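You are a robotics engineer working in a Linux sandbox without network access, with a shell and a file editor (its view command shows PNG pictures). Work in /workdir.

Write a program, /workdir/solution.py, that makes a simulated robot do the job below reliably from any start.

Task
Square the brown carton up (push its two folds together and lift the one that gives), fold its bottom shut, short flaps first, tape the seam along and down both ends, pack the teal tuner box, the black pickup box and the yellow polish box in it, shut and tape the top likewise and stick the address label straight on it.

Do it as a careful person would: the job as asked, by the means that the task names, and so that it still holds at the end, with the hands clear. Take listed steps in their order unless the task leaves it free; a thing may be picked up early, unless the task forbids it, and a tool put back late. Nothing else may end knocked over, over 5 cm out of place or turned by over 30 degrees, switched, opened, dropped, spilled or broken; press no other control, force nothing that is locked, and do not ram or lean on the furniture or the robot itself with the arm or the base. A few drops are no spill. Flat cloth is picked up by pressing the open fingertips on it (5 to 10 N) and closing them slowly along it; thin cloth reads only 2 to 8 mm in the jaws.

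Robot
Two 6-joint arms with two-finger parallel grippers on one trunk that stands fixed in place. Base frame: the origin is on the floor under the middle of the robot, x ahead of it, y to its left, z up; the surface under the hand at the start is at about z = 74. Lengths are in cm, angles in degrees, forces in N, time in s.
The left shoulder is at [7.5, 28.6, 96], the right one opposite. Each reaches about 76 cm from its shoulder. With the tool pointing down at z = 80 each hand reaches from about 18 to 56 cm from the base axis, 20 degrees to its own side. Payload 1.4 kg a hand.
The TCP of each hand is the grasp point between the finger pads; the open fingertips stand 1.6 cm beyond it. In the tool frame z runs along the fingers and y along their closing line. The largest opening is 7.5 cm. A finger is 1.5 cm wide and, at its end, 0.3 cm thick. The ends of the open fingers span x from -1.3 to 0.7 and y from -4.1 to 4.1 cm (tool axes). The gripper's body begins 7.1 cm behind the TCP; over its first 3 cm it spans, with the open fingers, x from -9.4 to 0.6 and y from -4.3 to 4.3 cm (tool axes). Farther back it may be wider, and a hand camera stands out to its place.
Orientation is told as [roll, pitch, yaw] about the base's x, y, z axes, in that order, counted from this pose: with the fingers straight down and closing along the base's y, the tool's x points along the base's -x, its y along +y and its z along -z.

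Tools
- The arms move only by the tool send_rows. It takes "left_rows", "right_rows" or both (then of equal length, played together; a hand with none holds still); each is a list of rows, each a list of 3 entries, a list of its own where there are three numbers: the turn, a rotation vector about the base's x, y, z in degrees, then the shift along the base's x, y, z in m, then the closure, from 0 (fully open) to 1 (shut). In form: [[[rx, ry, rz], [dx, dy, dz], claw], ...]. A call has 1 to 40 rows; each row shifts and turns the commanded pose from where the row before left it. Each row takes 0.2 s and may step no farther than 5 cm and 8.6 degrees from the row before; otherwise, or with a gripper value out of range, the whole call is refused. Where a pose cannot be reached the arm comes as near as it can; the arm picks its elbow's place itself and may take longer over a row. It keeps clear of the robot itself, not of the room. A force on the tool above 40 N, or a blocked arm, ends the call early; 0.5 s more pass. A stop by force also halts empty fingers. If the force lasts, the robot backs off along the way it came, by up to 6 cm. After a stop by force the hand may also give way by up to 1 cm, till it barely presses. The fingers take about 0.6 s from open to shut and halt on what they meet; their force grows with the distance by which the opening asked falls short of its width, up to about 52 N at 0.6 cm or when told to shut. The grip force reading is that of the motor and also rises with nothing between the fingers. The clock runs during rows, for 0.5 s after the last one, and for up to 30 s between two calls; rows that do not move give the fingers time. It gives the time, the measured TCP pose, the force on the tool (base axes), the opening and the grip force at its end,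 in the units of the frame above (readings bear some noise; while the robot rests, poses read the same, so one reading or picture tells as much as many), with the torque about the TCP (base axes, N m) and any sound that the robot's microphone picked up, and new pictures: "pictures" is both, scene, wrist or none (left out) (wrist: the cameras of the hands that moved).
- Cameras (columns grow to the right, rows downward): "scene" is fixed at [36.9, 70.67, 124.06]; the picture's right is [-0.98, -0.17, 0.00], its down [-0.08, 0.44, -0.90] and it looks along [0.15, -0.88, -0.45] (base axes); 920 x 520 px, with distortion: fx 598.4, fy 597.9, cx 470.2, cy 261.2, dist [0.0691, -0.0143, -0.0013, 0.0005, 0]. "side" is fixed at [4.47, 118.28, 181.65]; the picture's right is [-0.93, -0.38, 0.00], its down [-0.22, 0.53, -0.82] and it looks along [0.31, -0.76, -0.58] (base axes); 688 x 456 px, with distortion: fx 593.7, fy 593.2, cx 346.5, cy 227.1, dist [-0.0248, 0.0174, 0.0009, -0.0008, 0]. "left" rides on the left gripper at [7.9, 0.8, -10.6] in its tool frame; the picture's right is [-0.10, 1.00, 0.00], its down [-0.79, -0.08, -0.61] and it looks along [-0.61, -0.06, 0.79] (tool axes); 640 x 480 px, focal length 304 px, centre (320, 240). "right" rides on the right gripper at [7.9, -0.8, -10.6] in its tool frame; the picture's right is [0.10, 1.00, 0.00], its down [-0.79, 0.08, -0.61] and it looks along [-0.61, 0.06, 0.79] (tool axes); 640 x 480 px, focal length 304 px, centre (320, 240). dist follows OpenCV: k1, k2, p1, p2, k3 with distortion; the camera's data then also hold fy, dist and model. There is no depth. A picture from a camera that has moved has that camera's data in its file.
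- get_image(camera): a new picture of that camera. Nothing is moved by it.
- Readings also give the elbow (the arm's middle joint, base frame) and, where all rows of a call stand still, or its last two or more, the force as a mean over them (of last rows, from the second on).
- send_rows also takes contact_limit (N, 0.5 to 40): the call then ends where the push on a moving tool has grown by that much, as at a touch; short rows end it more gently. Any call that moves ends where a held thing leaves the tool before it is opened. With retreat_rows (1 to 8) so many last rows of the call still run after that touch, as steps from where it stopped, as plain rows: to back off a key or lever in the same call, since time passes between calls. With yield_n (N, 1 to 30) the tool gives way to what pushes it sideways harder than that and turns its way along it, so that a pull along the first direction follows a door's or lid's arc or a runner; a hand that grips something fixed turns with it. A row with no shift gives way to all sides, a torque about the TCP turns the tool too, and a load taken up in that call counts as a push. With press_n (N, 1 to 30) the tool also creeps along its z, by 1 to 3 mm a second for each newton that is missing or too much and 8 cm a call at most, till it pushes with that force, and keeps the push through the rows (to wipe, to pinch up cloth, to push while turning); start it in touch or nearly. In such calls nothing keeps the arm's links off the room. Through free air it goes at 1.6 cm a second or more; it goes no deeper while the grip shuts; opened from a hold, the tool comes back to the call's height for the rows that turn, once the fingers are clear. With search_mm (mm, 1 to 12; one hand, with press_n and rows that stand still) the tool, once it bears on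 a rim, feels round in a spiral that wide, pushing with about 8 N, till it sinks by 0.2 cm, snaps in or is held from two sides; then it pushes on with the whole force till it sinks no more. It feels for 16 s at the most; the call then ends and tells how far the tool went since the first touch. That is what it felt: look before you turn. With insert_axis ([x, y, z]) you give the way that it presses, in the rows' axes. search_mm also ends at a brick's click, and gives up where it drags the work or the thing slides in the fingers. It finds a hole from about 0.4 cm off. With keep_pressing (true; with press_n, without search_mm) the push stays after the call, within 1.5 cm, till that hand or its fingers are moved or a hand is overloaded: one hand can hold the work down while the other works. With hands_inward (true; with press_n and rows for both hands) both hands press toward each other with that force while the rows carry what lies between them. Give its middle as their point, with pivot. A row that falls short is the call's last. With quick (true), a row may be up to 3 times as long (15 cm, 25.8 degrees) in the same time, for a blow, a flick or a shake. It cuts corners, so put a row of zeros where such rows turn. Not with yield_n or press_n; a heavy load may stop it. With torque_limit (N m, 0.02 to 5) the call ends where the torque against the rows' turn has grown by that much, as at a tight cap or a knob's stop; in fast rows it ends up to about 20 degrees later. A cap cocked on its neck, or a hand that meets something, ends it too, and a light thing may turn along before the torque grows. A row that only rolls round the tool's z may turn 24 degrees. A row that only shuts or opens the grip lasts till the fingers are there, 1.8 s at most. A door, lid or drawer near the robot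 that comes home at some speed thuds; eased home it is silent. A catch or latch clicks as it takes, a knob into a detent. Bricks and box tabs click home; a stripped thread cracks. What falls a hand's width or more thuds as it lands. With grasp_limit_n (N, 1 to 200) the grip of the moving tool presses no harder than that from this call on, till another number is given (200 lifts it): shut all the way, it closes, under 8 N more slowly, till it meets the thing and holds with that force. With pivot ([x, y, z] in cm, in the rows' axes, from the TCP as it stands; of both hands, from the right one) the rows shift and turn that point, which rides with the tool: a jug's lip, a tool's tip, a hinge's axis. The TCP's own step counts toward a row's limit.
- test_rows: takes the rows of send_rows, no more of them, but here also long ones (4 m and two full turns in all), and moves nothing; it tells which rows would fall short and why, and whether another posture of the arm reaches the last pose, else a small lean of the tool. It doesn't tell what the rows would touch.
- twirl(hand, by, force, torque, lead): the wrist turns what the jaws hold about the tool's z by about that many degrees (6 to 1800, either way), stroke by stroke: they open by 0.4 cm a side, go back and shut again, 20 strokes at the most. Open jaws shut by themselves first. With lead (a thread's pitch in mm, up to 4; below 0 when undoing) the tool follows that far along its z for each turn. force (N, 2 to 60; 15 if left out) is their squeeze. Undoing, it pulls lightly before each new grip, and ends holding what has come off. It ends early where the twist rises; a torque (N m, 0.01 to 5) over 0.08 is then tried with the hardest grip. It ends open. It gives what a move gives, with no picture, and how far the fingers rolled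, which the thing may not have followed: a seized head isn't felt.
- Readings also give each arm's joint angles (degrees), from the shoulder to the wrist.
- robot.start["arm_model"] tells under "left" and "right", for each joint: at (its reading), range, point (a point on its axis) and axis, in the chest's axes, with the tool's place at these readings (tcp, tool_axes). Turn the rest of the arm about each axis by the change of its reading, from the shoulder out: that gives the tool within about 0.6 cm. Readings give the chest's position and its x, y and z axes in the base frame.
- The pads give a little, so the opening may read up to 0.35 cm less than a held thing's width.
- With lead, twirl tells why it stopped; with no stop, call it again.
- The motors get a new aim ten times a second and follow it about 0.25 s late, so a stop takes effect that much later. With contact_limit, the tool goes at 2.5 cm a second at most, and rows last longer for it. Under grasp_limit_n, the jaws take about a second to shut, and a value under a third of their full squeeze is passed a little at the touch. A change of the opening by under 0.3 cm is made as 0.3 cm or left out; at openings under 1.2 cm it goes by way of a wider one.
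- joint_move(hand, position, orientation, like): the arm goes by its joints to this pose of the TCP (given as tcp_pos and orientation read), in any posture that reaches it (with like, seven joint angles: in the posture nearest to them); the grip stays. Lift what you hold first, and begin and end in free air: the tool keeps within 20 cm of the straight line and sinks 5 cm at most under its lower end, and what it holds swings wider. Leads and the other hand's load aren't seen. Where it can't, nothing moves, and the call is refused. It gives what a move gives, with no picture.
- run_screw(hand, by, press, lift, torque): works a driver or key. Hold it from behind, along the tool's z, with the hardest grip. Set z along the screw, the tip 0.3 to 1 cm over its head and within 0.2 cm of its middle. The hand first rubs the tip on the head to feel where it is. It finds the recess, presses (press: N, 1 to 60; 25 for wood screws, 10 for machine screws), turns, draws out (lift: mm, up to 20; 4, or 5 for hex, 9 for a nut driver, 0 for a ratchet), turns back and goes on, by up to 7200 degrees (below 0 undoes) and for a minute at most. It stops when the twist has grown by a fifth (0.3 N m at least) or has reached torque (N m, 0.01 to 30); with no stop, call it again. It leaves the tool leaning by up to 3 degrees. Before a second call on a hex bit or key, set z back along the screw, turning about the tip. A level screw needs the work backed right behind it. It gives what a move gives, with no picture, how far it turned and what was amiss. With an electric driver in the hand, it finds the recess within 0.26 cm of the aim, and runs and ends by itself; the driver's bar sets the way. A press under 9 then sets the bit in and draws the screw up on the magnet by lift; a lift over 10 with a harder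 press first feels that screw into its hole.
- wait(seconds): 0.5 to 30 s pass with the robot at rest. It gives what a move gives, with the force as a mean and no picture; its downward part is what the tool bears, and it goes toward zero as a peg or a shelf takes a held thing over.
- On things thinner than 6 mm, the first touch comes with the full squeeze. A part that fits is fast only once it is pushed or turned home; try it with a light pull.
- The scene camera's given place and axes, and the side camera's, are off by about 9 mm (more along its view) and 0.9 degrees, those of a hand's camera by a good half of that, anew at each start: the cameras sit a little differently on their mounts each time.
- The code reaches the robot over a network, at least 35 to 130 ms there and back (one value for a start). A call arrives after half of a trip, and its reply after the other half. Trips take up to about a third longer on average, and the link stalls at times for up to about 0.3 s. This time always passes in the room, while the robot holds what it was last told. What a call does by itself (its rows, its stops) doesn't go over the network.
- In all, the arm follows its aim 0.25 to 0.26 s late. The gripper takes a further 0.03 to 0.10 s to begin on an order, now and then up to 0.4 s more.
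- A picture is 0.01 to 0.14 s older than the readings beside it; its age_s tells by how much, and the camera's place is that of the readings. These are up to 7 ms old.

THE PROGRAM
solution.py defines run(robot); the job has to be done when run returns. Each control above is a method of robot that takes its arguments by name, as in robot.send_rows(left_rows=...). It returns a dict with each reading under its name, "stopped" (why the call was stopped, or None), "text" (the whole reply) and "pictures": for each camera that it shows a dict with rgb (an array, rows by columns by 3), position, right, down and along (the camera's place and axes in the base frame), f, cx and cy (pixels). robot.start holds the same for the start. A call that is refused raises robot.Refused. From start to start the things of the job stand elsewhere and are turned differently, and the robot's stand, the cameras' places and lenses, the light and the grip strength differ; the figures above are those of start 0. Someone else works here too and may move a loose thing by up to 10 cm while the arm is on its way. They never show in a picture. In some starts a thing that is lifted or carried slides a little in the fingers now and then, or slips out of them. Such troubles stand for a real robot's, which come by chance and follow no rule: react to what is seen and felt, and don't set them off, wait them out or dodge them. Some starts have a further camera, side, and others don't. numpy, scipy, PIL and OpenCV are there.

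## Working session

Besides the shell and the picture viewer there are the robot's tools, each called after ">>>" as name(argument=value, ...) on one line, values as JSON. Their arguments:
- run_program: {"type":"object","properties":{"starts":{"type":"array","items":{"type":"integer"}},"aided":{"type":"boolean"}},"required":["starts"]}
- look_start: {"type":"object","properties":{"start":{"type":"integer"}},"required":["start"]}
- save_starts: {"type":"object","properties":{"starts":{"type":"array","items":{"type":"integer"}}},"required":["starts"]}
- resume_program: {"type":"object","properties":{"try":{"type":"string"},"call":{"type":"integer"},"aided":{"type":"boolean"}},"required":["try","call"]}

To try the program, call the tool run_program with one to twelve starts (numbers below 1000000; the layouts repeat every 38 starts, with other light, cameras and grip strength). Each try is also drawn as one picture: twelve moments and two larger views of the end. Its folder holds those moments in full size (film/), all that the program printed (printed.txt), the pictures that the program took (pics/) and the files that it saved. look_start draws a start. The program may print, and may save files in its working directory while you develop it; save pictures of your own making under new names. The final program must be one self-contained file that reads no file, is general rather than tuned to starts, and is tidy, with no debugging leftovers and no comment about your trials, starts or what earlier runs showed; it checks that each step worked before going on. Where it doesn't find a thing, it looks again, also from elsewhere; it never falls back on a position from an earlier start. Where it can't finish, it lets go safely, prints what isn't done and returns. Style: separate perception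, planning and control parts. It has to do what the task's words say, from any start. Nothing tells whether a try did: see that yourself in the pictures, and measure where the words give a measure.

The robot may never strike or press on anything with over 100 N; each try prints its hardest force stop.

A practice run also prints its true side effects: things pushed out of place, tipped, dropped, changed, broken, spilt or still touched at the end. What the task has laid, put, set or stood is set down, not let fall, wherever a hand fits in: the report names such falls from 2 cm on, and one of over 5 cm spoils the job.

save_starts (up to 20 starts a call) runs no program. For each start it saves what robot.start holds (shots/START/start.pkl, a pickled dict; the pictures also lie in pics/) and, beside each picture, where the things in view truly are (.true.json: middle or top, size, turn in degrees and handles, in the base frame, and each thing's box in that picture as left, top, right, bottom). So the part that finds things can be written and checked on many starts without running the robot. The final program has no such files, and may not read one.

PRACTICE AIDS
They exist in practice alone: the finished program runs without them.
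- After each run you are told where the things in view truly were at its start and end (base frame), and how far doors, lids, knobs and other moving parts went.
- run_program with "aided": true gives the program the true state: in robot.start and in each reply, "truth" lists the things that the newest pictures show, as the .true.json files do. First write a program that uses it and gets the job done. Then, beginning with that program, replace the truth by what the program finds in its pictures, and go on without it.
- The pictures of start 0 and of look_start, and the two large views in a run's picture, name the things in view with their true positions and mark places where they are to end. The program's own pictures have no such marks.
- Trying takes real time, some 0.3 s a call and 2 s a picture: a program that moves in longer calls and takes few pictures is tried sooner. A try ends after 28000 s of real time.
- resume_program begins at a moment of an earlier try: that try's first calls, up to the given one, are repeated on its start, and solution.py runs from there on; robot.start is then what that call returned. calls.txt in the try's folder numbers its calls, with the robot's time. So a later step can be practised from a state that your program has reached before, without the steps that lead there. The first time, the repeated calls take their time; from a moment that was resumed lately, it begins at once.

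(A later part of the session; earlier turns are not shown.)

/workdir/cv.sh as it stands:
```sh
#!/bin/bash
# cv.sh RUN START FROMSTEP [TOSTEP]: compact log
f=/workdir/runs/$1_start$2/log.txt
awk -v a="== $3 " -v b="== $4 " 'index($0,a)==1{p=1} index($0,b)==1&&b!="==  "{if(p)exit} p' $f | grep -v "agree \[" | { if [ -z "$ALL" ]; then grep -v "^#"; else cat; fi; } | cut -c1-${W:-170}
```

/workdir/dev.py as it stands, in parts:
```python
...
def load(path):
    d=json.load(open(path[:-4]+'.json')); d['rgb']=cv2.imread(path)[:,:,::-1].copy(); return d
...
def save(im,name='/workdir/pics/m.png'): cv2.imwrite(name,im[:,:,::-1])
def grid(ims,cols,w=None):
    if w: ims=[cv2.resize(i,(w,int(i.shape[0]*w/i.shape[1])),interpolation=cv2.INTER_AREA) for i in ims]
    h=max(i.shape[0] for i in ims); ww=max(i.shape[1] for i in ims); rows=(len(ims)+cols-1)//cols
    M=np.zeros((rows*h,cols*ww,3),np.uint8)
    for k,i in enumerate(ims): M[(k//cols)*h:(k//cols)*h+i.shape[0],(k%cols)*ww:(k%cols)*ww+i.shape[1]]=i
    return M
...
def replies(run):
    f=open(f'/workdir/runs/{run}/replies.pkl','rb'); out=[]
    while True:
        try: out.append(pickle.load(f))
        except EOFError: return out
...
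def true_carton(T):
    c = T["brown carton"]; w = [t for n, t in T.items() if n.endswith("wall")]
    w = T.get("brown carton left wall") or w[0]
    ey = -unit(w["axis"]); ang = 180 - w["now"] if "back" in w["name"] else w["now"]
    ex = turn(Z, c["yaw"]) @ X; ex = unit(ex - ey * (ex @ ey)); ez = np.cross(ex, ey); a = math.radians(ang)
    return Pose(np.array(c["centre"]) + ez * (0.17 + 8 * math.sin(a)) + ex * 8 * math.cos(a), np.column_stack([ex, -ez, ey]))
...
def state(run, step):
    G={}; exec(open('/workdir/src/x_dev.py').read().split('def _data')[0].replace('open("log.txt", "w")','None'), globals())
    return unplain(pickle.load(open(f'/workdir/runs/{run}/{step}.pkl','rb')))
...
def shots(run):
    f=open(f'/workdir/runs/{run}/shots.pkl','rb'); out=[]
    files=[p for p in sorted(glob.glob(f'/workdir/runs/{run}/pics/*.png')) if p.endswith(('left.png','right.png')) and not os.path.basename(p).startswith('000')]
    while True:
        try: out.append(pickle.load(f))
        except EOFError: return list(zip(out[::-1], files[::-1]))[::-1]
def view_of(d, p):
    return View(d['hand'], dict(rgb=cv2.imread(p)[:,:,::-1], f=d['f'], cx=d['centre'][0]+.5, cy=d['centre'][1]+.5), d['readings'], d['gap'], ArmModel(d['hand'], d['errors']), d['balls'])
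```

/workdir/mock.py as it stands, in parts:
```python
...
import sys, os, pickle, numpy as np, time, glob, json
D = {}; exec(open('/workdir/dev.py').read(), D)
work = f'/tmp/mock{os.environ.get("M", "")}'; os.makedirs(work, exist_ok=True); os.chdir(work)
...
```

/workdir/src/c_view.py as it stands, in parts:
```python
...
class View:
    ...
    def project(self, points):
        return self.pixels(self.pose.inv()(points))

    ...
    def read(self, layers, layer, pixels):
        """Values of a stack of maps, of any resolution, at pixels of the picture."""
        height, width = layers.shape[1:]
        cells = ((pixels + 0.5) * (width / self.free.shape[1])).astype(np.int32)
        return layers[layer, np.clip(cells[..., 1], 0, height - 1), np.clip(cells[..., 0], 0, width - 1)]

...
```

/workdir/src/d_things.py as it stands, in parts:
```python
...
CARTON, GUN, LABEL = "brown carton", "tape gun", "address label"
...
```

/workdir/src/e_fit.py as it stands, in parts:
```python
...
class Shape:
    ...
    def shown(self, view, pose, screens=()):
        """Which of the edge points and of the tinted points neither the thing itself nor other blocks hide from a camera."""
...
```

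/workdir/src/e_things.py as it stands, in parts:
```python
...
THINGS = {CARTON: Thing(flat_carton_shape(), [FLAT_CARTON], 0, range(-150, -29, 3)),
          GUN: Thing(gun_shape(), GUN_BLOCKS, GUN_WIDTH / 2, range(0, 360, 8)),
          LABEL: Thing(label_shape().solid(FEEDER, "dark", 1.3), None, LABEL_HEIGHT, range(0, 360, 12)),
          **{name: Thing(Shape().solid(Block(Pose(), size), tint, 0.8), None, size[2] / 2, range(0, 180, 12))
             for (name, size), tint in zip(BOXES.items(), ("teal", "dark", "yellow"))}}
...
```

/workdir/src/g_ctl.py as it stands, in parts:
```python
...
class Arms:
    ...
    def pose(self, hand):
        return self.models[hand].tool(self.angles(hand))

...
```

```bash
cd /workdir && cat src/e_fit.py src/h3_taping.py; sed -n 1,60p src/f2_gun.py
```

```text
# ---------------------------------------------------------------- perception: fitting shapes to pictures

class Shape:
    """What a thing looks like: solid blocks, points on its edges with their directions, and points of known tints."""

    def __init__(self):
        self.blocks = []
        self.rims, self.runs, self.spots, self.tints = np.zeros((0, 3)), np.zeros((0, 3)), np.zeros((0, 3)), np.zeros(0, int)

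    def curve(self, points):
        points = np.asarray(points, float)
        self.rims, self.runs = np.vstack([self.rims, (points[1:] + points[:-1]) / 2]), np.vstack([self.runs, np.diff(points, axis=0)])
        return self

    def paint(self, points, tint):
        if tint:
            self.spots, self.tints = np.vstack([self.spots, points]), np.append(self.tints, [list(TINTS).index(tint)] * len(points))
        return self

    def solid(self, block, tint, spacing=1.0):
        """Adds a block, its edges and the tint of its faces."""
        self.blocks.append(block)
        for axis in range(3):
            along, first, second = np.roll(np.diag(block.size / 2), -axis, axis=0)
            count = int(block.size[axis] / spacing + 0.5)
            for a, b in itertools.product((1, -1), repeat=2) if count else ():
                self.curve(block.pose(np.outer(np.linspace(-1, 1, count + 1), along) + a * first + b * second))
            counts = [int(2 * np.linalg.norm(half) / (2 * spacing) + 0.5) for half in (first, second)]
            face = [a * first + b * second for a, b in itertools.product(*[(np.arange(n) * 2 + 1 - n) / max(n, 1) for n in counts])]
            for side in (1, -1) if face else ():
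                self.paint(block.pose(np.array(face) + side * along), tint)
        return self

    def shown(self, view, pose, screens=()):
        """Which of the edge points and of the tinted points neither the thing itself nor other blocks hide from a camera."""
        points, eye = np.vstack([self.rims, self.spots]), pose.inv()(view.pose.p)
        hidden = np.zeros(len(points), bool)
        for block in self.blocks + [screen.on(pose.inv()) for screen in screens]:
            hidden |= block.crossed(points, eye)
        return ~hidden[:len(self.rims)], ~hidden[len(self.rims):]


class Fit:
    """Moves a shape in the plane of its x and y axes till it agrees best with some views."""

    def __init__(self, shape, views, screens=()):
        self.shape, self.views, self.screens = shape, views, screens

    def votes(self, view, pose, moves, level):
        """What a view holds at the edge points and at the tinted points, for each move (x, y, turn) from a pose."""
        rims, spots = self.shape.shown(view, pose, self.screens)
        points = np.vstack([self.shape.rims[rims], self.shape.spots[spots]]).astype(np.float32)
        seen = view.pose.inv() @ pose
        run = view.pixels(seen(self.shape.rims[rims] + self.shape.runs[rims] / 10)) - view.pixels(seen(self.shape.rims[rims]))
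        across = edge_turn(run)
        turns, which = np.unique(moves[:, 2], return_inverse=True)
        turned = np.array([points @ (seen.R @ turn(Z, angle)).T for angle in turns], np.float32)
        pixels = view.pixels(turned[which] + (moves[:, :2] @ seen.R.T[:2] + seen.p).astype(np.float32)[:, None])
        return (view.read(view.edges(level), across, pixels[:, :len(across)]),
                view.read(view.tints(), self.shape.tints[spots], pixels[:, len(across):]))

    def scores(self, pose, moves=np.zeros((1, 3)), level=0):
        votes = [self.votes(view, pose, moves, level) for view in self.views]
        return sum(edges.sum(axis=1) + 0.5 * tints.sum(axis=1) for edges, tints in votes) / 100

    def best_move(self, pose, shifts, turns, level):
        moves = np.array(list(itertools.product(shifts, shifts, turns)), float)
        scores = self.scores(pose, moves, level)
        x, y, angle = moves[scores.argmax()]
        return scores.max(), pose @ Pose((x, y, 0), turn(Z, angle))

    def polish(self, pose, stages=((1, 0.45), (0, 0.2), (0, 0.08))):
        lever = np.linalg.norm(self.shape.rims[:, :2], axis=1).mean()
        for level, step in stages:
            steps = np.array((0, -1, 1, -2, 2)) * step
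            score, pose = self.best_move(pose, steps, np.degrees(steps / lever), level)
        return score, pose

    def search(self, guess, reach, swing):
        """The best pose within some cm and degrees of a guess."""
        lever = np.linalg.norm(self.shape.rims[:, :2], axis=1).mean()
        turns = np.linspace(-swing, swing, 2 * math.ceil(math.radians(swing) * lever / 0.9) + 1)
        shifts = np.arange(-math.ceil(reach), math.ceil(reach) + 1)
        rough = sorted((self.best_move(guess @ Pose(R=turn(Z, angle)), shifts, [0], 2) for angle in turns), key=lambda item: -item[0])
        return max((self.polish(pose) for _, pose in rough[:4]), key=lambda item: item[0])[1]

    def agreement(self, pose):
        """How well the edges and the tints are borne out, from -1 to 1 each."""
        votes = [self.votes(view, pose, np.zeros((1, 3)), 0) for view in self.views]
        return [float(part.sum()) / 100 / (np.count_nonzero(part) + 10) for part in map(np.hstack, zip(*votes))]


def best_views(shape, pose, views, count):
    """Those views that show most of a shape, and from near."""
    def worth(view):
        return view.sees(pose(shape.rims)).sum() / max(np.linalg.norm(view.pose.p - pose.p), 25) ** 0.7

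    return sorted(views, key=worth, reverse=True)[:count]


# ---------------------------------------------------------------- control: the tape gun

HANDLE_GAP = (1.4, 2.6)
BRACING = 0.65


class Taping(Skill):
    """Works the tape gun with the left hand."""

    held = TAPING_GRASP

    def grasp(self, over, around):
        """Shuts the jaws on the handle, unless the gun no longer lies where it did. Returns whether they hold it."""
        arms = self.arms
        arms.travel("left", over)
        if not self.eyes.stays(GUN, "left"):
            return False
        arms.move({"left": around}, 1.5)
        arms.settle("left")
        arms.grip("left", 0.0, grasp_limit_n=FULL_GRIP)
        if not self.holds():
            self.let_go(around, over)
        return self.holds()

    def holds(self):
        return HANDLE_GAP[0] < self.arms.gap("left") < HANDLE_GAP[1]

    def let_go(self, around, over):
        self.arms.move({"left": around}, rest=2)
        self.arms.move({"left": over}, 1.5)

    def swing(self, goals):
        """Drags the lying gun to one of some poses. Returns whether it did."""
        aims, goal = plan_swing(self.room, self.eyes.places[GUN], goals, self.arms.posture("right"))
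        if not self.grasp(*aims[:2]):
            return False
        self.arms.move({"left": aims[3:-2]}, 1.5)
        self.let_go(*aims[-2:])
        self.eyes.note(GUN, goal)
        self.eyes.refresh(GUN, "left")
        return True

    def pick_up(self):
        """Turns the gun on the table till it can be taken as taping needs it, and lifts it."""
        arms, eyes = self.arms, self.eyes
        for _ in range(9):
            parks = plan_parks(self.room, eyes.table)
            try:
                if taking_ease(self.room, eyes.places[GUN]) < min(0.8, taking_ease(self.room, parks[0]) - 0.7):
                    self.swing(parks)
                elif self.grasp(*taking_aims(eyes.places[GUN])):
                    self.carry(TAPING_GRASP)
                    arms.move({"left": arms.aim["left"].away(Z * 7)}, 1.2)
                    if self.holds():
                        return self.room.blocks.pop(GUN)
                    self.find_again()
            except Halted:
                self.find_again()
        raise Trouble("the hand does not get hold of the tape gun")

    def carry(self, grasp):
        self.held, self.arms.load["left"], self.arms.weight["left"] = grasp, gun_load(grasp), (GUN_WEIGHT, grasp.inv()(GUN_MIDDLE))

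    def find_again(self):
        self.arms.come_off("left")
        self.eyes.refresh(GUN, "left")

    def lay_down(self):
        arms, parks = self.arms, plan_parks(self.room, self.eyes.table)
        over, around = taking_aims(parks[0], self.held)
        arms.travel("left", over.changed(gap=0.0))
        arms.settle("left")
        arms.move({"left": around.changed(gap=0.0, push=-Z * 3)}, 0.8)
        arms.unload("left")
        self.let_go(around, over)
        self.eyes.note(GUN, parks[0])
        self.eyes.refresh(GUN, "left")

    def stroke(self, aims, strict=True):
        """Takes the roller through some aims; the right hand, which holds the carton, pushes against it."""
        arms = self.arms
        braces = [arms.aim["right"].changed(push=-Z * HOLD_FORCE - aim.push * vec(BRACING, BRACING, 0)) for aim in aims]
        arms.move({"left": aims, "right": braces}, 0.7)
        if strict and np.linalg.norm(arms.miss("left")) > 2.8:
            raise Trouble("the roller has left its track")

    def tape(self, aside):
        """Tapes the seam while the right hand holds the flaps down; aside are its aims for making way."""
        arms, carton = self.arms, self.eyes.carton
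        arms.travel("left", taping_strokes(carton)["near"][0])
        self.carry(self.eyes.grasp_on(GUN, "left", TAPING_GRASP))
        strokes = taping_strokes(carton, self.held)
        if min(aim.margin("left") for aims in strokes.values() for aim in aims) < 0:
            raise Trouble("the tape gun has slid too far in the hand")
        arms.move({"left": strokes["near"]}, 1.0)
        arms.settle("left")
        for name in ("start", "up", "over"):
            self.stroke(strokes[name])
        arms.settle("left", within=0.25)
        for name in ("land", "on"):
            self.stroke(strokes[name])
        arms.move({"right": aside}, 1.0)
        for name in ("along", "beyond"):
            self.stroke(strokes[name])
        arms.settle("left", within=0.25)
        for name in ("meet", "down"):
            self.stroke(strokes[name])
        self.cut(strokes)
        arms.move({"right": aside[-2]}, 1.5)

    def cut(self, strokes):
        """Tips the blade on to the tape till it is heard to part."""
        for name in ("cut", "cut again", "cut again"):
            self.stroke(strokes[name], strict=False)
            if [sound for sound in self.arms.sounds if sound in ("rip", "snap")][-1:] != ["rip"]:
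                return


# ---------------------------------------------------------------- planning: the tape gun

def handle_grasp(along, pitch, camera):
    """The tool's pose in the gun's frame, with the hand's camera toward the nose (1) or the handle's end (-1)."""
    return Pose((along, HANDLE_Y, -0.5), tool_axes(turn(Y, -pitch) @ -Z, X * camera))


TAPE_FORCE = 8.0
GUN_TILT = 7.0
TAPING_GRASP = handle_grasp(-6.0, 0, 1)
PARKS = [Pose((x, y, TABLE_Z + GUN_WIDTH / 2), turn(Z, heading)) @ Pose(-ROLL)
         for x, y, heading in itertools.product(range(32, 41, 2), range(22, 33, 2), (25, 32, 39, 46, 53))]


def gun_load(grasp):
    return placed(GUN_BALLS, grasp.inv())


def swing_poses(start, goal, count=6):
    """Poses of the lying gun on the way from one pose to another, turning about its roll."""
    hub = Pose(ROLL)
    return [(start @ hub).toward(goal @ hub, k / (count - 1)) @ hub.inv() for k in range(count)]


def swing_options(poses):
    for along, pitch in itertools.product((-7.5, -9.0, -10.5), (20, 10, 0, -10, -20, -30)):
        aims = [Aim(pose @ handle_grasp(along, pitch, -1), gap=0.0) for pose in poses]
        first, last = aims[0].changed(gap=6.0), aims[-1].changed(gap=6.0)
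        yield abs(pitch) / 40 + abs(along + 9) / 10, [first.away(Z * 6), first] + aims + [last, last.away(Z * 6)]


def plan_swing(room, start, goals, other):
    """The left hand's aims that drag the lying gun to the first of some poses that it can be brought to."""
    for goal in goals:
        poses = swing_poses(start, goal)
        if min(room.space(pose(GUN_BALLS[:, :3]), [GUN]) for pose in poses[1:]) < 2.0:
            continue
        touched = [[block.on(pose) for block in GUN_BLOCKS[:2]] for pose in poses[:1] * 2 + poses + poses[-1:] * 2]
        aims = room.rank("left", swing_options(poses), other, ignore=(GUN, "table"), touched=touched, least=0.1, enough=2.0)[1]
        if aims:
            return aims, goal
    raise Trouble("there is no room to turn the tape gun")


def taking_aims(gun, grasp=TAPING_GRASP):
    around = Aim(gun @ grasp, gap=6.0)
    return [around.away(Z * 6), around]


def taking_ease(room, gun):
    return min(room.ease("left", aim, ignore=(GUN, "table")) for aim in taking_aims(gun))


def park_worth(room, table, gun):
    """How well the gun lies on the table, clear of other things, and to hand for taping."""
    place = min(room.space(gun(GUN_BALLS[:, :3]), [GUN]) - 2.1, -table.distances(gun(GUN_MIDDLE) - Z * 10) - 1.5)
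    return place if place < 0 else min(place, taking_ease(room, gun))
```

```bash
cd /workdir && ./cv.sh 089 37 tape turn_over | cut -c1-130; ./cv.sh 089 37 label | cut -c1-160;  sed -n 60,130p src/f2_gun.py; grep -n "def chroma" -A10 src/c_view.py
```

```text
== tape from call 152 cpu 48
   SEEN [41.7 -1.9 87.2] 36.3 shear 0 [90 90 90 90] agree 0.21 views 1 cpu 0.27
   TRUE [41.3 -1.9 87.1] 37.0 up 180 wall 90.2 B [90, 90, 90, 90] T [0, 0, 2, 1]
   after hold_down [ 0.2 -0.1  0. ] [-0.7 -0.9  0. ]
   TRUE [41.3 -1.9 87.1] 37.0 up 180 wall 90.2 B [90, 90, 90, 90] T [0, 0, 2, 1]
   swing [38. 30.] 53 cpu 0.08
   note tape gun [51.5 32.8] -2 err [0.6 0.1] -0.6
   note tape gun [51.2 32. ] -3 err [ 0.3 -0.7] -2.1
   note tape gun [36.5 26.5] 53 err [ 0.4 -0.1] -1.0
   note tape gun [36.4 26.7] 54 err [0.3 0. ] -0.4
   note tape gun [36.5 26.6] 53 err [ 0.4 -0. ] -0.9
   note tape gun [36.4 26.7] 54 err [0.3 0. ] -0.4
   in hand: roller off [0. 0. 0.] turn 0.0
   stroke miss [ 1.  -0.   0.1] R [-0.9 -0.1  0. ] felt [ 7.5 -4.2 -3.4]
   stroke miss [1. 0. 0.] R [-0.9 -0.1  0. ] felt [ 7.  -1.7 -1.5]
   stroke miss [ 0.2 -0.4  0.3] R [-0.9 -0.2  0. ] felt [-0.5  2.2  0.6]
   stroke miss [-0.3 -0.5  0.5] R [-0.9 -0.2 -0. ] felt [-0.2  2.6 -7.4]
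   stroke miss [-0.9 -0.6  0.5] R [-0.9 -0.2 -0. ] felt [ 0.6  3.3 -7.8]
   stroke miss [-0.1 -0.2 -0.1] R [-0.4 -0.2 -0.2] felt [ 1.7  2.5 -6.1]
   stroke miss [ 0.6 -0.4  0. ] R [-0.4 -0.1 -0.1] felt [-0.6  0.5 -0. ]
   stroke miss [-0.3 -0.2  0.3] R [-0.5 -0.  -0.2] felt [-7.   1.1 -0.3]
   stroke miss [-0.2 -0.3  0.4] R [-0.5 -0.  -0.2] felt [-7.2  1.  -0.9]
   stroke miss [-0.  -0.   0.1] R [-0.5 -0.1 -0.2] felt [-0.1  0.1 -0.6]
   note tape gun [36.5 26.5] 53 err [-0.7 -0.4] -1.0
   note tape gun [37.5 27.1] 54 err [0.4 0.2] -0.4
   SEEN [41.5 -1.4 87.2] 36.7 shear 0 [84 87 63 36] agree 0.17 views 2 cpu 0.91
   TRUE [41.2 -1.7 87.1] 37.0 up 180 wall 90.4 B [90, 90, 90, 90] T [0, 0, 2, -1]
   TAPE [0.21, 0.28, 0.39, 0.94, 0.91, 0.92, 0.94, 0.94, 0.91, 0.92, 0.93, 0.94, 0.18, 0.14, 0.2] views 4
== label from call 424 cpu 82
   note address label [ 70.3 -30.3] 5 err [ 0.9 -0.7] -3.0
   note address label [ 70.3 -30.1] 6 err [ 1.  -0.5] -2.2
   note address label [ 70.3 -30.3] 5 err [ 0.9 -0.7] -3.0
   label [ -4.2 -36.8   4.1] -31.57 13
   label [-4.5  1.3  2.7] -53.57 0
   label [-4.5  1.3  2.7] -53.57 0
   label seen (array([-2. ,  0. ,  5.3]), 27.2)
!  MISHAP the label does not lie straight on the carton ['label:2738']
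   TRUE [29.9 11.5 79. ] 36.8 up 10 wall 90.2 B [90, 90, 90, 90] T [90, 90, 90, 90]
   SEEN [39.9 -0.6 79.3] 39.9 shear 0 [90 90 90 90] agree -0.01 views 2 cpu 0.67
   TRUE [29.9 11.5 79. ] 36.8 up 10 wall 90.2 B [90, 90, 90, 90] T [90, 90, 90, 90]
   SEEN [28.5  1.  79.3] 34.6 shear 0 [90 90 90 90] agree -0.02 views 4 cpu 1.58
   TRUE [29.9 11.5 79. ] 36.8 up 10 wall 90.2 B [90, 90, 90, 90] T [90, 90, 90, 90]
!  MISHAP the carton is not as it should be ['label:2729', 'standing:2117', 'inspect:2101']
   TRUE [29.9 11.5 79. ] 36.8 up 10 wall 90.2 B [90, 90, 90, 90] T [90, 90, 90, 90]
   SEEN [40.4 -0.3 79.3] 39.6 shear 0 [90 93 90 93] agree -0.02 views 2 cpu 0.41
   TRUE [29.9 11.5 79. ] 36.8 up 10 wall 90.2 B [90, 90, 90, 90] T [90, 90, 90, 90]
   SEEN [28.4  1.1 79.3] 34.4 shear 0 [90 90 87 87] agree -0.01 views 4 cpu 1.18
   TRUE [29.9 11.5 79. ] 36.8 up 10 wall 90.2 B [90, 90, 90, 90] T [90, 90, 90, 90]
!  MISHAP the carton is not as it should be ['label:2729', 'standing:2117', 'inspect:2101']
   TRUE [29.9 11.5 79. ] 36.8 up 10 wall 90.2 B [90, 90, 90, 90] T [90, 90, 90, 90]
!! TROUBLE the carton is not as it should be ['do:2656', 'label:2729', 'standing:2117', 'inspect:2101']
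   TRUE [29.9 11.5 79. ] 36.8 up 10 wall 90.2 B [90, 90, 90, 90] T [90, 90, 90, 90]


def plan_parks(room, table):
    """The poses in which the gun may lie for the left hand to take it up for taping, the best first."""
    return sorted(PARKS, key=lambda gun: np.linalg.norm(gun(ROLL)[:2] - (36, 28)) / 30 - park_worth(room, table, gun))[:12]


def gun_on(carton, along, height, handle, tilt):
    """The gun with its roller at a place over the seam, its handle raised by an angle from the way it goes and tilted to the left."""
    nose = turn(Y, -handle) @ -X
    axes = carton.pose.R @ turn(X, -tilt) @ np.column_stack([nose, np.cross(Y, nose), Y])
    return Pose(carton.pose(along, 0, height) - axes @ ROLLER, axes)


def roller_aim(carton, grasp, along, height, handle, ahead=0.0, up=0.0):
    """The left hand's aim that puts the roller at a place over the seam and presses it ahead and up.
    Beside the right wall the gun leans away from the other arm."""
    gun = gun_on(carton, along, height, handle, np.interp(along, (-10, -1), (GUN_TILT, 0)))
    return Aim(gun @ grasp, carton.pose.R @ vec(ahead, 0, up), grasp.inv()(ROLLER), 0.0)


def taping_strokes(carton, grasp=TAPING_GRASP):
    """The aims of the strokes that lay the tape up the right wall, along the seam and down the left wall, and cut it."""
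    end, top, press = WALL_HALF[0] + CARD / 2 + ROLLER_RADIUS, SHUT_HEIGHT + ROLLER_RADIUS, TAPE_FORCE
    strokes = {"near": [(-end - 3, 0.6, 88), (-end - 0.6, 0.6, 88)],
               "start": [(-end, 0.6, 88, press)],
               "up": [(-end, 0.2, 88, press), (-end, 4.4, 88, press)],
               "over": [(-end - 0.4, 4.4, 88), (-end - 0.4, top + 1.5, 88), (-9.7, top + 1.2, 88)],
               "land": [(-9.7, top, 88), (-9.7, top, 88, 0, -press)],
               "on": [(-6.8, top, 86, 0, -press - 1)],
               "along": [(-1, top, 68, 0, -press - 1), (5, top, 52, 0, -press), (9.9, top, 42, 0, -press)],
               "beyond": [(9.9, top + 0.7, 42), (end + 0.9, top + 0.7, 38), (end + 0.8, 4.2, 36)],
               "meet": [(end, 4.2, 36), (end, 4.2, 36, -press)],
               "down": [(end, 0.3, 36, -press)],
               "cut": [(end, -0.7, 38, -4), (end, -0.7, 58, -4), (end + 3, -0.2, 52)],
               "cut again": [(end + 0.5, 0.3, 46), (end, 0.3, 46, -5), (end, 0.3, 62, -5), (end + 3, 0.3, 52)]}
    return {name: [roller_aim(carton, grasp, *station) for station in stations] for name, stations in strokes.items()}


def plan_hold(room, carton, far):
    """The right hand's aims that hold the flaps down and those that make way, clear of the left hand's strokes with the gun."""
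    strokes = taping_strokes(carton)
    if min(aim.margin("left") for aims in strokes.values() for aim in aims) < 3:
        raise Trouble("the carton stands where it cannot be taped")
    early, late = (Sweep([aim.posture("left", gun_load(TAPING_GRASP)) for name in names for aim in strokes[name]])
                   for names in (("near", "up", "over", "on"), ("along", "beyond", "down", "cut")))
    waiting, conditions = strokes["on"][-1].posture("left", gun_load(TAPING_GRASP)), dict(ignore=[CARTON], least=0.5, enough=3.0)
    stations = hold_stations(far)
    touched = [carton.blocks(90, np.add(angles, 8)) for _, angles, _ in stations[:1] + stations + stations[-1:]]
    hold = room.choose("right", hold_options(carton, stations), [None] * len(stations) + [early, waiting], touched=touched, **conditions)
    return hold[:-1], hold[-1:] + room.choose("right", aside_options(carton, hold[-1]), [waiting, waiting, late], **conditions)


WORK_PLACES = ((41, 2, 38), (43.5, -1, 38), (41, -1, 38), (43.5, 2, 41), (41, 5, 39), (43.5, -4, 36), (38.5, 2, 43), (38.5, 5, 43))


def plan_work_place(room, table):
    """The level frame at which the carton is folded and taped: well on the table, with room to take the gun and for its strokes."""
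    def worth(frame):
        cartons = [standing(frame, below) for below in (OPEN_HEIGHT, SHUT_HEIGHT)]
        aims = [aim for carton in cartons for stroke in taping_strokes(carton).values() for aim in stroke]
        then = room.having(CARTON, [cartons[0].hull(SHUT_HEIGHT)])
        return min(min(room.clearance(aim.posture("left", gun_load(TAPING_GRASP)), ignore=(GUN, CARTON, "table")) for aim in aims),
                   room.space(outline(cartons[0].hull()), [CARTON]) - 1, -table.distances(frame.p - Z * 19) - 8.5,
                   max(park_worth(then, table, gun) for gun in PARKS) + 0.5, 2.0)

    return max((Pose((x, y, TABLE_Z), turn(Z, heading)) for x, y, heading in WORK_PLACES), key=worth)
69:    def chroma(self, rgb):
70-        """Logarithms of red and of blue over green, and of the brightness."""
71-        red, green, blue = cv2.split(np.log(rgb.astype(np.float32) + 6))
72-        return red - green, blue - green, (red + green + blue) / 3
73-
74-    def tints(self):
75-        """For each tint, how well the pixels have it."""
76-        def make():
77-            channels = self.chroma(cv2.pyrDown(self.rgb))
78-            for ranges in TINTS.values():
79-                inside = [np.minimum(value - low, high - value) / soft for value, (low, high), soft in zip(channels, ranges, (0.04, 0.05, 0.15))]
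```

```bash
cd /workdir && ALL=1 W=150 ./cv.sh 089 37 label | head -40; ./cv.sh 089 37 tape2 label | grep -v "stroke miss" | cut -c1-130;  python3 - <<'EOF'
exec(open('/workdir/dev.py').read())
R=replies('089_start37')
last=None
for n,r,T in R:
    if n>=395 and n<470:
        c=T['brown carton']; l=T['address label']
        key=(tuple(np.round(c['centre'],0)),tuple(np.round(l['centre'],0)))
        if key!=last: print(n,r['t'],c['centre'],c['yaw'],c['n'],'label',l['centre'],l['yaw'],l.get('tilt'),l['n'])
        last=key
EOF
```

```text
== label from call 424 cpu 82
#425 t853 l [ 30.9  31.9 102.7] F1 g5.97 w 90.1 
#426 t858 r [ 61.9 -31.1  82.3] F4 g2.4 w 90.1 
   note address label [ 70.3 -30.3] 5 err [ 0.9 -0.7] -3.0
#428 t859 r [ 62.7 -31.2  82.1] F3 g2.4 w 90.1 
   note address label [ 70.3 -30.1] 6 err [ 1.  -0.5] -2.2
   note address label [ 70.3 -30.3] 5 err [ 0.9 -0.7] -3.0
#430 t860 r [ 62.8 -31.2  82.2] F1 g2.4 w 90.1 
#431 t861 r [ 62.7 -31.1  82. ] F3 g2.4 w 90.1 
#432 t863 r [ 66.5 -30.9  81.4] F1 g2.4 w 90.1 
#433 t864 r [ 66.6 -30.9  81.5] F4 g0.36 w 90.1 
#434 t866 r [ 64.5 -31.3  81.8] F16 g0.39 w 90.1 
#435 t868 r [ 59.4 -31.9  84.4] F20 g0.33 w 90.1 
   label [ -4.2 -36.8   4.1] -31.57 13
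#437 t872 r [38.5 -1.6 87.4] F19 g0.3 w 90.1 
#438 t873 r [37.7 -0.5 88. ] F16 g0.3 w 90.1 
#439 t874 r [37.7 -0.2 88.2] F24 g0.3 w 90.1 
#440 t874 r [37.5 -0.1 88.2] F21 g0.3 w 90.1 
#441 t878 r [38.3  1.1 87.1] F5 g0.3 w 90.1 
#442 t881 l [45.2  5.6 88.3] F6 g0.0 w 90.1 
#443 t882 l [44.7  6.1 87.7] F6 g0.0 w 90.1 
#444 t882 l [44.9  6.1 87.8] F4 g0.0 w 90.1 
#445 t886 l [42.3  4.9 84.1] F2 g0.0 w 90.1 
#446 t887 r [37.8  2.5 88.5] F1 g0.96 w 90.1 
#447 t889 r [35.5  0.7 89. ] F2 g0.96 w 90.1 
#448 t890 l [42.5  4.5 85.7] F2 g0.0 r [33.1 -1.2 93.7] F3 g0.96 w 90.1 
#449 t894 r [ 30.7 -32.  102.8] F3 g0.96 w 90.1 
   label [-4.5  1.3  2.7] -53.57 0
#451 t898 l [43.8  5.2 87. ] F1 g0.0 w 90.1 
#452 t899 l [43.7  5.3 86.9] F2 g0.0 w 90.1 
#453 t900 l [43.7  5.2 87. ] F4 g0.0 w 90.1 
#454 t908 l [43.1  1.1 85.9] F7 g0.0 w 90.2 
#455 t916 l [38.   2.7 85.9] F5 g0.0 w 90.2 
#456 t924 l [35.3  1.7 89.8] F2 g0.0 w 90.2 
   label [-4.5  1.3  2.7] -53.57 0
#458 t926 l [37.2  1.2 98.1] F2 g0.0 w 90.2 
   label seen (array([-2. ,  0. ,  5.3]), 27.2)
!  MISHAP the label does not lie straight on the carton ['label:2738']
   TRUE [29.9 11.5 79. ] 36.8 up 10 wall 90.2 B [90, 90, 90, 90] T [90, 90, 90, 90]
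#461 t927 l [37.2  1.1 98.3] F5 g0.0 w 90.2 
== tape2 from call 311 cpu 73
   SEEN [42.6  0.5 79.3] 38.3 shear 0 [90 90 90 93] agree 0.28 views 1 cpu 0.36
   TRUE [42.3  0.5 79.2] 39.0 up 0 wall 90.4 B [90, 90, 90, 90] T [90, 90, 90, 89]
   after hold_down [ 0.1 -0.1 -0. ] [-0.6 -1.  -0. ]
   TRUE [42.3  0.5 79.2] 39.0 up 0 wall 90.4 B [90, 90, 90, 90] T [90, 90, 90, 89]
   note tape gun [37.6 27. ] 53 err [0.4 0.1] -0.9
   note tape gun [37.5 27.1] 54 err [0.4 0.2] -0.4
   in hand: roller off [0. 0. 0.] turn 0.0
   note tape gun [36.5 26.5] 53 err [-0.7 -0.4] 0.0
   note tape gun [37.7 27.1] 53 err [0.5 0.2] -0.3
   SEEN [42.5  0.8 79.3] 38.6 shear 0 [84 84 51 63] agree 0.25 views 2 cpu 0.66
   TRUE [42.3  0.5 79.2] 39.0 up 0 wall 90.3 B [90, 90, 90, 90] T [88, 88, 52, 51]
   TAPE [0.03, 0.05, 0.0, 0.0, 0.02, 0.02, 0.03, 0.06, 0.07, 0.07, 0.01, 0.05, 0.04, 0.02, 0.25] views 6
!  MISHAP the tape does not lie along the whole seam and down both ends ['tape:2707']
   TRUE [42.3  0.5 79.2] 39.0 up 0 wall 90.3 B [90, 90, 90, 90] T [88, 88, 52, 51]
   SEEN [42.4  0.6 79.3] 38.2 shear 0 [84 84 51 54] agree 0.28 views 2 cpu 0.58
   TRUE [42.3  0.5 79.2] 39.0 up 0 wall 90.3 B [90, 90, 90, 90] T [88, 88, 52, 51]
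   SEEN [42.6  0.6 79.3] 38.6 shear 0 [90 87 87 90] agree 0.27 views 1 cpu 0.31
   TRUE [42.2  0.5 79.2] 39.0 up 0 wall 90.2 B [90, 90, 90, 90] T [90, 90, 90, 89]
   after hold_down [ 0.2 -0.1  0.2] [-0.8 -1.   0.1]
   TRUE [42.2  0.5 79.2] 39.0 up 0 wall 90.2 B [90, 90, 90, 90] T [90, 90, 90, 89]
   note tape gun [37.7 27. ] 52 err [0.5 0.1] -0.9
   note tape gun [37.7 27.1] 53 err [0.5 0.2] -0.3
   in hand: roller off [0.1 0.  0. ] turn -0.0
   note tape gun [36.5 26.5] 53 err [0.4 0.3] 0.0
   note tape gun [36.5 26.3] 53 err [0.5 0.1] -0.5
   SEEN [42.4  0.9 79.3] 38.6 shear 0 [90 75 60 90] agree 0.16 views 2 cpu 0.77
   TRUE [42.3  0.6 79.2] 39.0 up 0 wall 90.1 B [90, 90, 90, 90] T [90, 90, 90, 90]
   TAPE [0.5, 0.55, 0.54, 0.91, 0.9, 0.92, 0.93, 0.94, 0.92, 0.91, 0.93, 0.94, 0.4, 0.36, 0.35] views 4
395 789.4 [47.9, -5.8, 79.2] -141.0 395 label [69.8, -29.6, 81.5] -82.0 0 395
434 865.9 [47.9, -5.8, 79.2] -141.0 434 label [67.8, -29.9, 81.7] -83.0 0 434
435 868.5 [47.9, -5.8, 79.2] -141.0 435 label [62.6, -30.5, 83.4] -83.0 13 435
437 872.1 [36.8, 1.5, 79.2] -152.0 437 label [42.0, -2.7, 85.6] -102.0 33 437
438 872.9 [36.0, 2.6, 79.4] -148.0 438 label [41.0, -1.4, 85.8] -97.0 34 438
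439 873.7 [35.9, 2.9, 79.5] -147.0 439 label [40.9, -1.0, 85.9] -97.0 34 439
441 877.9 [37.0, 4.2, 79.3] -140.0 441 label [41.9, 0.6, 85.6] -95.0 31 441
446 886.8 [35.1, 4.9, 79.8] -144.0 446 label [41.1, 0.5, 86.2] -101.0 45 446
447 888.6 [35.1, 4.9, 79.8] -144.0 447 label [40.0, -0.5, 85.7] -100.0 39 447
448 890.0 [35.1, 4.9, 79.8] -144.0 448 label [38.5, -0.9, 82.0] -105.0 0 448
```

View /workdir/runs/089_start37/film.png

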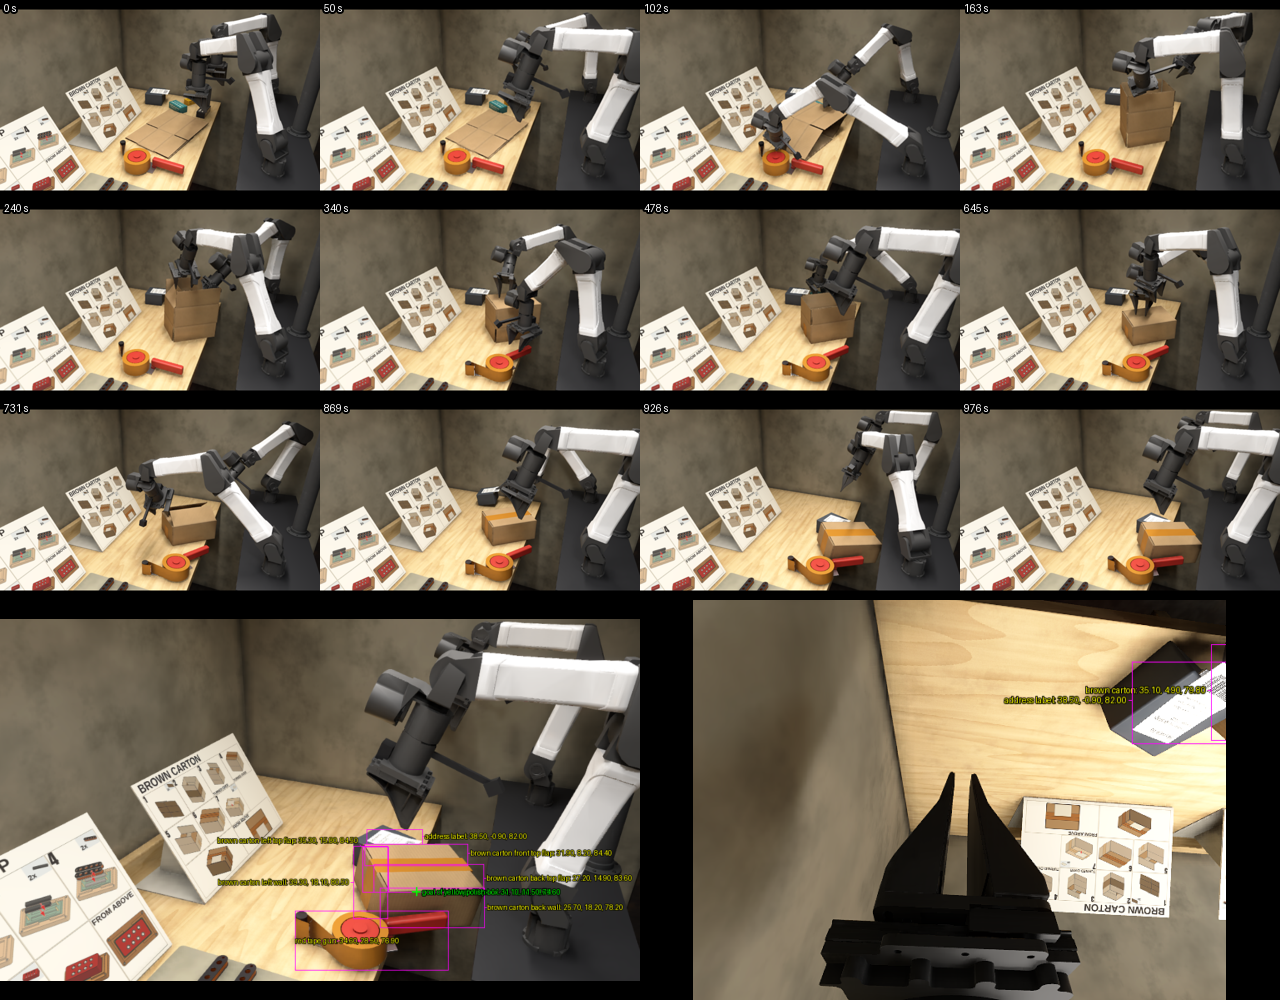

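```bash
cd /workdir && cat src/f2_boxes.py; for s in 14 8; do ALL=1 W=120 ./cv.sh 089 $s label tidy_up | head -12; done; sed -n 1,60p src/e_things.py
```

```text
# ---------------------------------------------------------------- planning: the boxes and the label

BERTHS = {"teal tuner box": (3.9, 0.0, (12, 17, 22)), "black pickup box": (-3.8, 0.0, (12, 17, 22)),
          "yellow polish box": (-3.2, 3.5, (6, 11))}
FLOOR = 2 * CARD - SHUT_HEIGHT
BOX_PLAY = 1.7


def box_grasps(size):
    """Poses of the tool in a box's frame, with its jaws across the box and its fingers leaning from the camera's side."""
    for lean, along in itertools.product((0, 10, 20, 30, 40), (0, -1.5, 1.5, -3)):
        yield abs(lean - 15) / 100 + abs(along) / 8, Pose((along, 0, size[2] / 2 - 1.1), tool_axes(turn(Y, -lean) @ -Z, -X))


def berth_options(carton, name, grasp):
    """Ways to lower a box into the carton and to draw the open hand out. The hand leans away from the near wall."""
    (across, height, rolls), size = BERTHS[name], BOXES[name]
    side = np.sign(across)
    for along, roll, rise in itertools.product((1.5, 3, 4.2, 0), rolls, (0, 10, 20)):
        if abs(along) + size[0] / 2 > WALL_HALF[0] - 1:
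            continue
        edge = vec(along, across - side * size[1] / 2, FLOOR + height)
        berth = Pose((along, across, FLOOR + height + size[2] / 2)).turned(X, side * roll, edge)
        over = Pose((along / 2, across / 3, OPEN_HEIGHT + size[2] / 2 + 2), turn(Y, -rise))
        rim = Pose((along, across / 3, OPEN_HEIGHT - 4), turn(Y, -rise / 2))
        clear = berth.shifted(berth.R[:, 2] * (6 - height))
        way = [Aim(carton.pose @ pose @ grasp, gap=size[1]) for pose in (over, rim, clear, berth.toward(clear, 0.3), berth)]
        yield rise / 100 + roll / 60, way + [aim.changed(gap=size[1] + 1.0) for aim in way[::-1]]


def pick_options(box, grasp):
    """Ways to come down round a box; the hand may roll a little against it."""
    for half, roll in itertools.product((0, 180), (0, -10, 10, -20, 20)):
        pose = box.pose @ Pose((0, 0, abs(roll) / 40), turn(Z, half) @ turn(X, roll)) @ grasp
        around = Aim(pose, gap=min(FULL_GAP, box.size[1] + BOX_PLAY + abs(roll) / 20))
        yield abs(roll) / 12, [around.away(pose.R @ grasp.R.T @ Z * 5), around, around.changed(gap=box.size[1]).away(Z * 7)]


def plan_packing(room, carton, name, pose, other):
    """A grasp on a box, and the right hand's aims that pick it up and that put it into the carton."""
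    box = Block(pose, BOXES[name])
    beside = [block for near in BOXES if near != name for block in room.blocks.get(near, ())]
    best, plan = -math.inf, None
    for penalty, grasp in sorted(box_grasps(box.size), key=lambda option: option[0]):
        if 1.2 - penalty <= best:
            break
        conditions = dict(least=max(0.1, best + penalty), enough=1.2)
        ease, pick = room.rank("right", pick_options(box, grasp), other, ignore=(*BOXES, "table"), touched=[beside] * 3, **conditions)
        if pick:
            more, berth = room.rank("right", berth_options(carton, name, grasp), other, ignore=[CARTON], touched=[carton.blocks()] * 10, **conditions)
            if berth:
                best, plan = min(ease, more) - penalty, (grasp, pick, berth)
    if plan is None:
        raise Trouble(f"the hand has no room to take the {name}")
    return plan


def box_balls(size):
    return np.array([(x * (size[0] / 2 - 1.6), y * (size[1] / 2 - 1.6), 0, size[2] / 2 + 0.3) for x in np.linspace(-1, 1, 4) for y in (-1, 1)])


LABEL_HOLD = vec(-LABEL_SIZE[0] / 2 + 1.0, 0.0, 0.0)
PAD = vec(0.0, 0.0, 0.6)


def label_grasp(pitch, camera, swing=0):
    """The tool's pose in the label's frame, whose x leads from the free end along it. The jaws stand one over the other."""
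    axes = turn(Y, pitch) @ turn(Z, swing) @ tool_axes(X, camera * Y)
    return Pose(LABEL_HOLD - axes @ PAD, axes)


def peel_options(label, camera, swing):
    """Ways to take the label by its free end and draw it off the feeder."""
    for pitch in (10, 20, 30):
        around = Aim(label @ label_grasp(pitch, camera, swing), point=PAD, gap=2.4)
        along, held = label.R[:, 0], around.changed(gap=0.0)
        yield pitch / 40, [around.away(-around.pose.R[:, 2] * 4), around, held.away(Z * 1.5 - along * 2), held.away(Z * 8 - along * 6)]


def lay_options(spot, camera, swing):
    """Ways to lower the label on a spot, far end first, and to draw the jaws off it."""
    reach = LABEL_SIZE[0] / 2 - LABEL_HOLD[0] - 0.1
    for pitch in (24, 30, 36):
        aims = []
        for height, share in ((9.5, 0.0), (6.0, 0.0), (3.5, 0.3), (2.8 * math.sin(math.radians(pitch)) + 0.3, 1.0)):
            back = reach - math.sqrt(reach ** 2 - min(height, 6.0) ** 2)
            aims.append(Aim(spot @ label_grasp(20 + share * (pitch - 20), camera, swing).shifted(vec(back, 0, height)), point=PAD, gap=0.0))
        ajar = aims[-1].changed(gap=1.0)
        yield pitch / 60, aims + [ajar, ajar.away(spot.R @ vec(-3, 0, 0.6)), ajar.away(spot.R @ vec(-6, 0, 5))]


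def dab_options(spot, places, force=7.0):
    """Ways for the shut left hand to press on places of a spot, three aims for each."""
    for lean, azimuth, twist in itertools.product((10, 20, 30), range(-90, 91, 30), range(0, 360, 45)):
        axes = spot.R @ turn(Z, azimuth) @ turn(Y, lean) @ turn(Z, twist) @ TOOL_DOWN
        corner = vec(-0.3 - np.sign(round(axes[2, 0], 3)), 0, 1.6)
        down = [Aim.at(spot(*place, 0), axes, corner, -Z * force, 0.0) for place in places]
        yield lean / 40 + (corner[0] < 0) / 2, [aim for dab in down for aim in (dab.away(Z * 1.2), dab, dab.away(Z * 1.2))]


LABEL_OFFSET = 3.2
LABEL_BALLS = np.array([(x, y, -drop, 2.0) for x, drop in ((-1, 0.5), (3.5, 2.5)) for y in (-2, 2)])
DAB_ROWS = [[(x, y) for y in (0, -2.6, 2.6)] for x in (4.4, 1.5, -1.5, -4.4)]


def plan_label(room, carton, label, other):
    """The right hand's grasp on the label, its aims for peeling it, and the spot on one long flap where it is to lie."""
    best, plan, lid = -math.inf, None, [[carton.hull(SHUT_HEIGHT)]] * 7
    for camera, swing in itertools.product((1, -1), (0, -20, 20, -40, 40)):
        ease, peel = room.rank("right", peel_options(label, camera, swing), other, ignore=[LABEL], enough=2.0)
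        for half, side in itertools.product((0, 180), (1, -1)) if peel else ():
            spot = carton.pose @ Pose((0, side * LABEL_OFFSET, SHUT_HEIGHT), turn(Z, half))
            more = room.rank("right", lay_options(spot, camera, swing), ignore=[CARTON], touched=lid, least=0.2, enough=2.0)[0]
            if min(ease, more) - abs(swing) / 25 > best:
                best, plan = min(ease, more) - abs(swing) / 25, ((camera, swing), peel, spot)
    if plan is None:
        raise Trouble("the hand has no room to take it")
    return plan


def plan_laying(room, carton, spot, style):
    """The right hand's aims that lay the label, and the left hand's that press its far half on meanwhile."""
    lay = room.choose("right", lay_options(spot, *style), ignore=[CARTON], touched=[[carton.hull(SHUT_HEIGHT)]] * 7, least=0.2)
    holder = Sweep([aim.posture("right") for aim in lay[3:]])
    return lay, room.choose("left", dab_options(spot, [row[0] for row in DAB_ROWS[:2]]), holder, ignore=[CARTON])
== label from call 485 cpu 90
#486 t996 l [ 30.6  31.9 102.7] F3 g5.97 w 90.4 
#487 t1002 r [ 55.7 -29.2  82.7] F2 g2.39 w 90.4 
   note address label [ 63.1 -31.2] -16 err [-0.1  0. ] 0.9
   note address label [ 63.2 -31.1] -17 err [-0.   0.1] 0.4
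#489 t1003 r [ 55.8 -29.3  82.4] F4 g2.39 w 90.4 
#490 t1005 r [ 59.7 -30.4  81.2] F4 g2.39 w 90.4 
#491 t1006 r [ 59.5 -30.2  81. ] F0 g2.39 w 90.4 
#492 t1007 r [ 59.5 -30.3  81. ] F1 g2.39 w 90.4 
#493 t1008 r [ 59.8 -30.4  82. ] F4 g0.04 w 90.4 
#494 t1010 r [ 57.6 -29.7  82.9] F4 g0.04 w 90.4 
#495 t1013 r [ 53.8 -28.8  89. ] F3 g0.04 w 90.4 
== label from call 354 cpu 72
#355 t715 l [ 30.7  32.2 102.9] F4 g5.97 w 89.0 
#356 t719 r [ 51.6 -42.5  82.4] F3 g2.4 w 89.0 
   note address label [ 59.1 -41.9] 12 err [ 0.3 -0.3] -0.7
   note address label [ 59.  -41.7] 12 err [ 0.2 -0. ] -0.5
#358 t720 r [ 51.7 -42.5  82.6] F1 g2.4 w 89.0 
#359 t721 r [ 51.5 -42.6  82.5] F2 g2.4 w 89.0 
#360 t723 r [ 55.3 -43.2  81.3] F1 g2.4 w 89.0 
#361 t724 r [ 55.6 -43.2  82.1] F4 g0.03 w 89.0 
#362 t726 r [ 53.3 -43.7  82.5] F4 g0.03 w 89.0 
#363 t729 r [ 49.4 -44.4  89.1] F2 g0.03 w 89.0 
   label [-14.7 -37.9   7.4] -21.06 35


# ---------------------------------------------------------------- perception: how the things look, and where they lie

def ring(middle, radius, spacing=1.0):
    count = max(6, int(2 * math.pi * radius / spacing))
    return np.array([middle + turn(Z, 360 * k / count) @ X * radius for k in range(count + 1)])


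def line(*corners, spacing=1.0):
    corners = np.array(corners, float)
    legs = [np.linspace(a, b, max(1, round(np.linalg.norm(b - a) / spacing)), endpoint=False) for a, b in zip(corners, corners[1:])]
    return np.vstack(legs + [corners[-1:]])


def flat_carton_shape():
    """The flat carton's upper layer; the frame lies on the table under the middle of the front wall."""
    shape = Shape()
    shape.curve(line((-11, -4.7, 0.6), (-11, 4.7, 0.6))).curve(line((27, -5.1, 1.2), (27, 5.1, 1.2)))
    for s in (1, -1):
        shape.curve(line((-10.7, s * 4.7, 0.6), (-10.7, s * 12.8, 0.6), (4.7, s * 12.8, 1.2), (4.7, s * 5.1, 1.2), spacing=1.2))
        shape.curve(line((5.3, s * 5.1, 1.2), (5.3, s * 13.2, 1.2), (26.7, s * 13.2, 1.2), (26.7, s * 5.1, 1.2), spacing=1.2))
    return shape.paint([(x, y, 1.0) for x in np.linspace(-9, 25, 8) for y in (-11, -4, 4, 11)], "card")


def gun_shape():
    top, shape = Z * 2.5, Shape()
    shape.blocks = [Block(Pose(ROLL), (7.6, 7.6, 4.8)), Block(Pose(ROLL, turn(Z, 45)), (7.6, 7.6, 4.8))]
    for middle, radius in ((ROLL, 5.4), (ROLL, 3.7), (ROLLER, ROLLER_RADIUS)):
        shape.curve(ring(middle + top, radius))
    for middle, radius, tint in ((ROLL, 4.6, "tape"), (ROLL, 2.4, "red"), (ROLLER, 0.5, "dark")):
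        shape.paint(ring(middle + top, radius, 1.5)[1:], tint)
    return shape.solid(Block(Pose((-8.7, HANDLE_Y, 0)), (12.7, 2.0, 2.7)), "red")


def label_shape():
    return Shape().solid(Block(Pose(), LABEL_SIZE), "white", 0.8)


class Thing:
    """Something that lies level: its looks, the space it takes, the height of its frame, and the headings that it may have."""

    def __init__(self, shape, blocks, height, headings):
        self.shape, self.blocks, self.height, self.headings = shape, blocks or shape.blocks, TABLE_Z + height, headings


THINGS = {CARTON: Thing(flat_carton_shape(), [FLAT_CARTON], 0, range(-150, -29, 3)),
          GUN: Thing(gun_shape(), GUN_BLOCKS, GUN_WIDTH / 2, range(0, 360, 8)),
          LABEL: Thing(label_shape().solid(FEEDER, "dark", 1.3), None, LABEL_HEIGHT, range(0, 360, 12)),
          **{name: Thing(Shape().solid(Block(Pose(), size), tint, 0.8), None, size[2] / 2, range(0, 180, 12))
             for (name, size), tint in zip(BOXES.items(), ("teal", "dark", "yellow"))}}
SOUND_FIT = 0.2
SOUND_CARTON = 0.1
SOUND_LABEL = 0.05
TAPE_CONTRAST = 0.12
MAP_STEP = 0.6
MAP_PLACES = np.stack(np.meshgrid(np.arange(8, 85, MAP_STEP), np.arange(-62, 58, MAP_STEP), [0], indexing="ij"), axis=-1)[:, :, 0]


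def level_maps(views, height):
```

```bash
cd /workdir && cat > /tmp/q.py <<'EOF'
exec(open('/workdir/dev.py').read())
ims=[]
for run,ns in (('089_start37',(427,429)),('089_start14',(488,))):
    st=state(run,'label')
    for d,p in shots(run):
        if d['n'] in ns:
            v=view_of(d,p); pose=st['eyes']['places'][LABEL]
            im=v.rgb.copy(); sh=THINGS[LABEL].shape; r,sp=sh.shown(v,pose)
            im2=im.copy()
            for q in v.project(pose(sh.rims[r])): cv2.circle(im2,tuple(np.rint(q).astype(int).tolist()),1,(0,255,0),-1)
            ims+= [im2]
            print(run,d['n'],d['hand'],p)
save(grid(ims,3,560))
EOF
python3 /tmp/q.py; python3 - <<'EOF'
import json,glob
for f in glob.glob('/workdir/shots/*/pics/*.true.json'):
    T={t['name']:t for t in json.load(open(f))['things']}
    if 'label feeder' in T and 'address label' in T: print(T['label feeder'],T['address label']); break
EOF
```

```text
089_start37 427 right /workdir/runs/089_start37/pics/471_right.png
089_start37 429 right /workdir/runs/089_start37/pics/473_right.png
089_start14 488 right /workdir/runs/089_start14/pics/536_right.png
{'name': 'label feeder', 'centre': [62.4, -33.6, 77.7], 'size': [12.0, 11.8, 7.5], 'yaw': -70.0, 'tilt': 0, 'foot_top_z': [74.0, 81.5], 'box': [323, 132, 375, 189]} {'name': 'address label', 'centre': [59.9, -34.5, 81.5], 'size': [7.6, 11.4, 0.0], 'yaw': -70.0, 'tilt': 0, 'foot_top_z': [81.4, 81.6], 'box': [334, 135, 383, 162]}
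```

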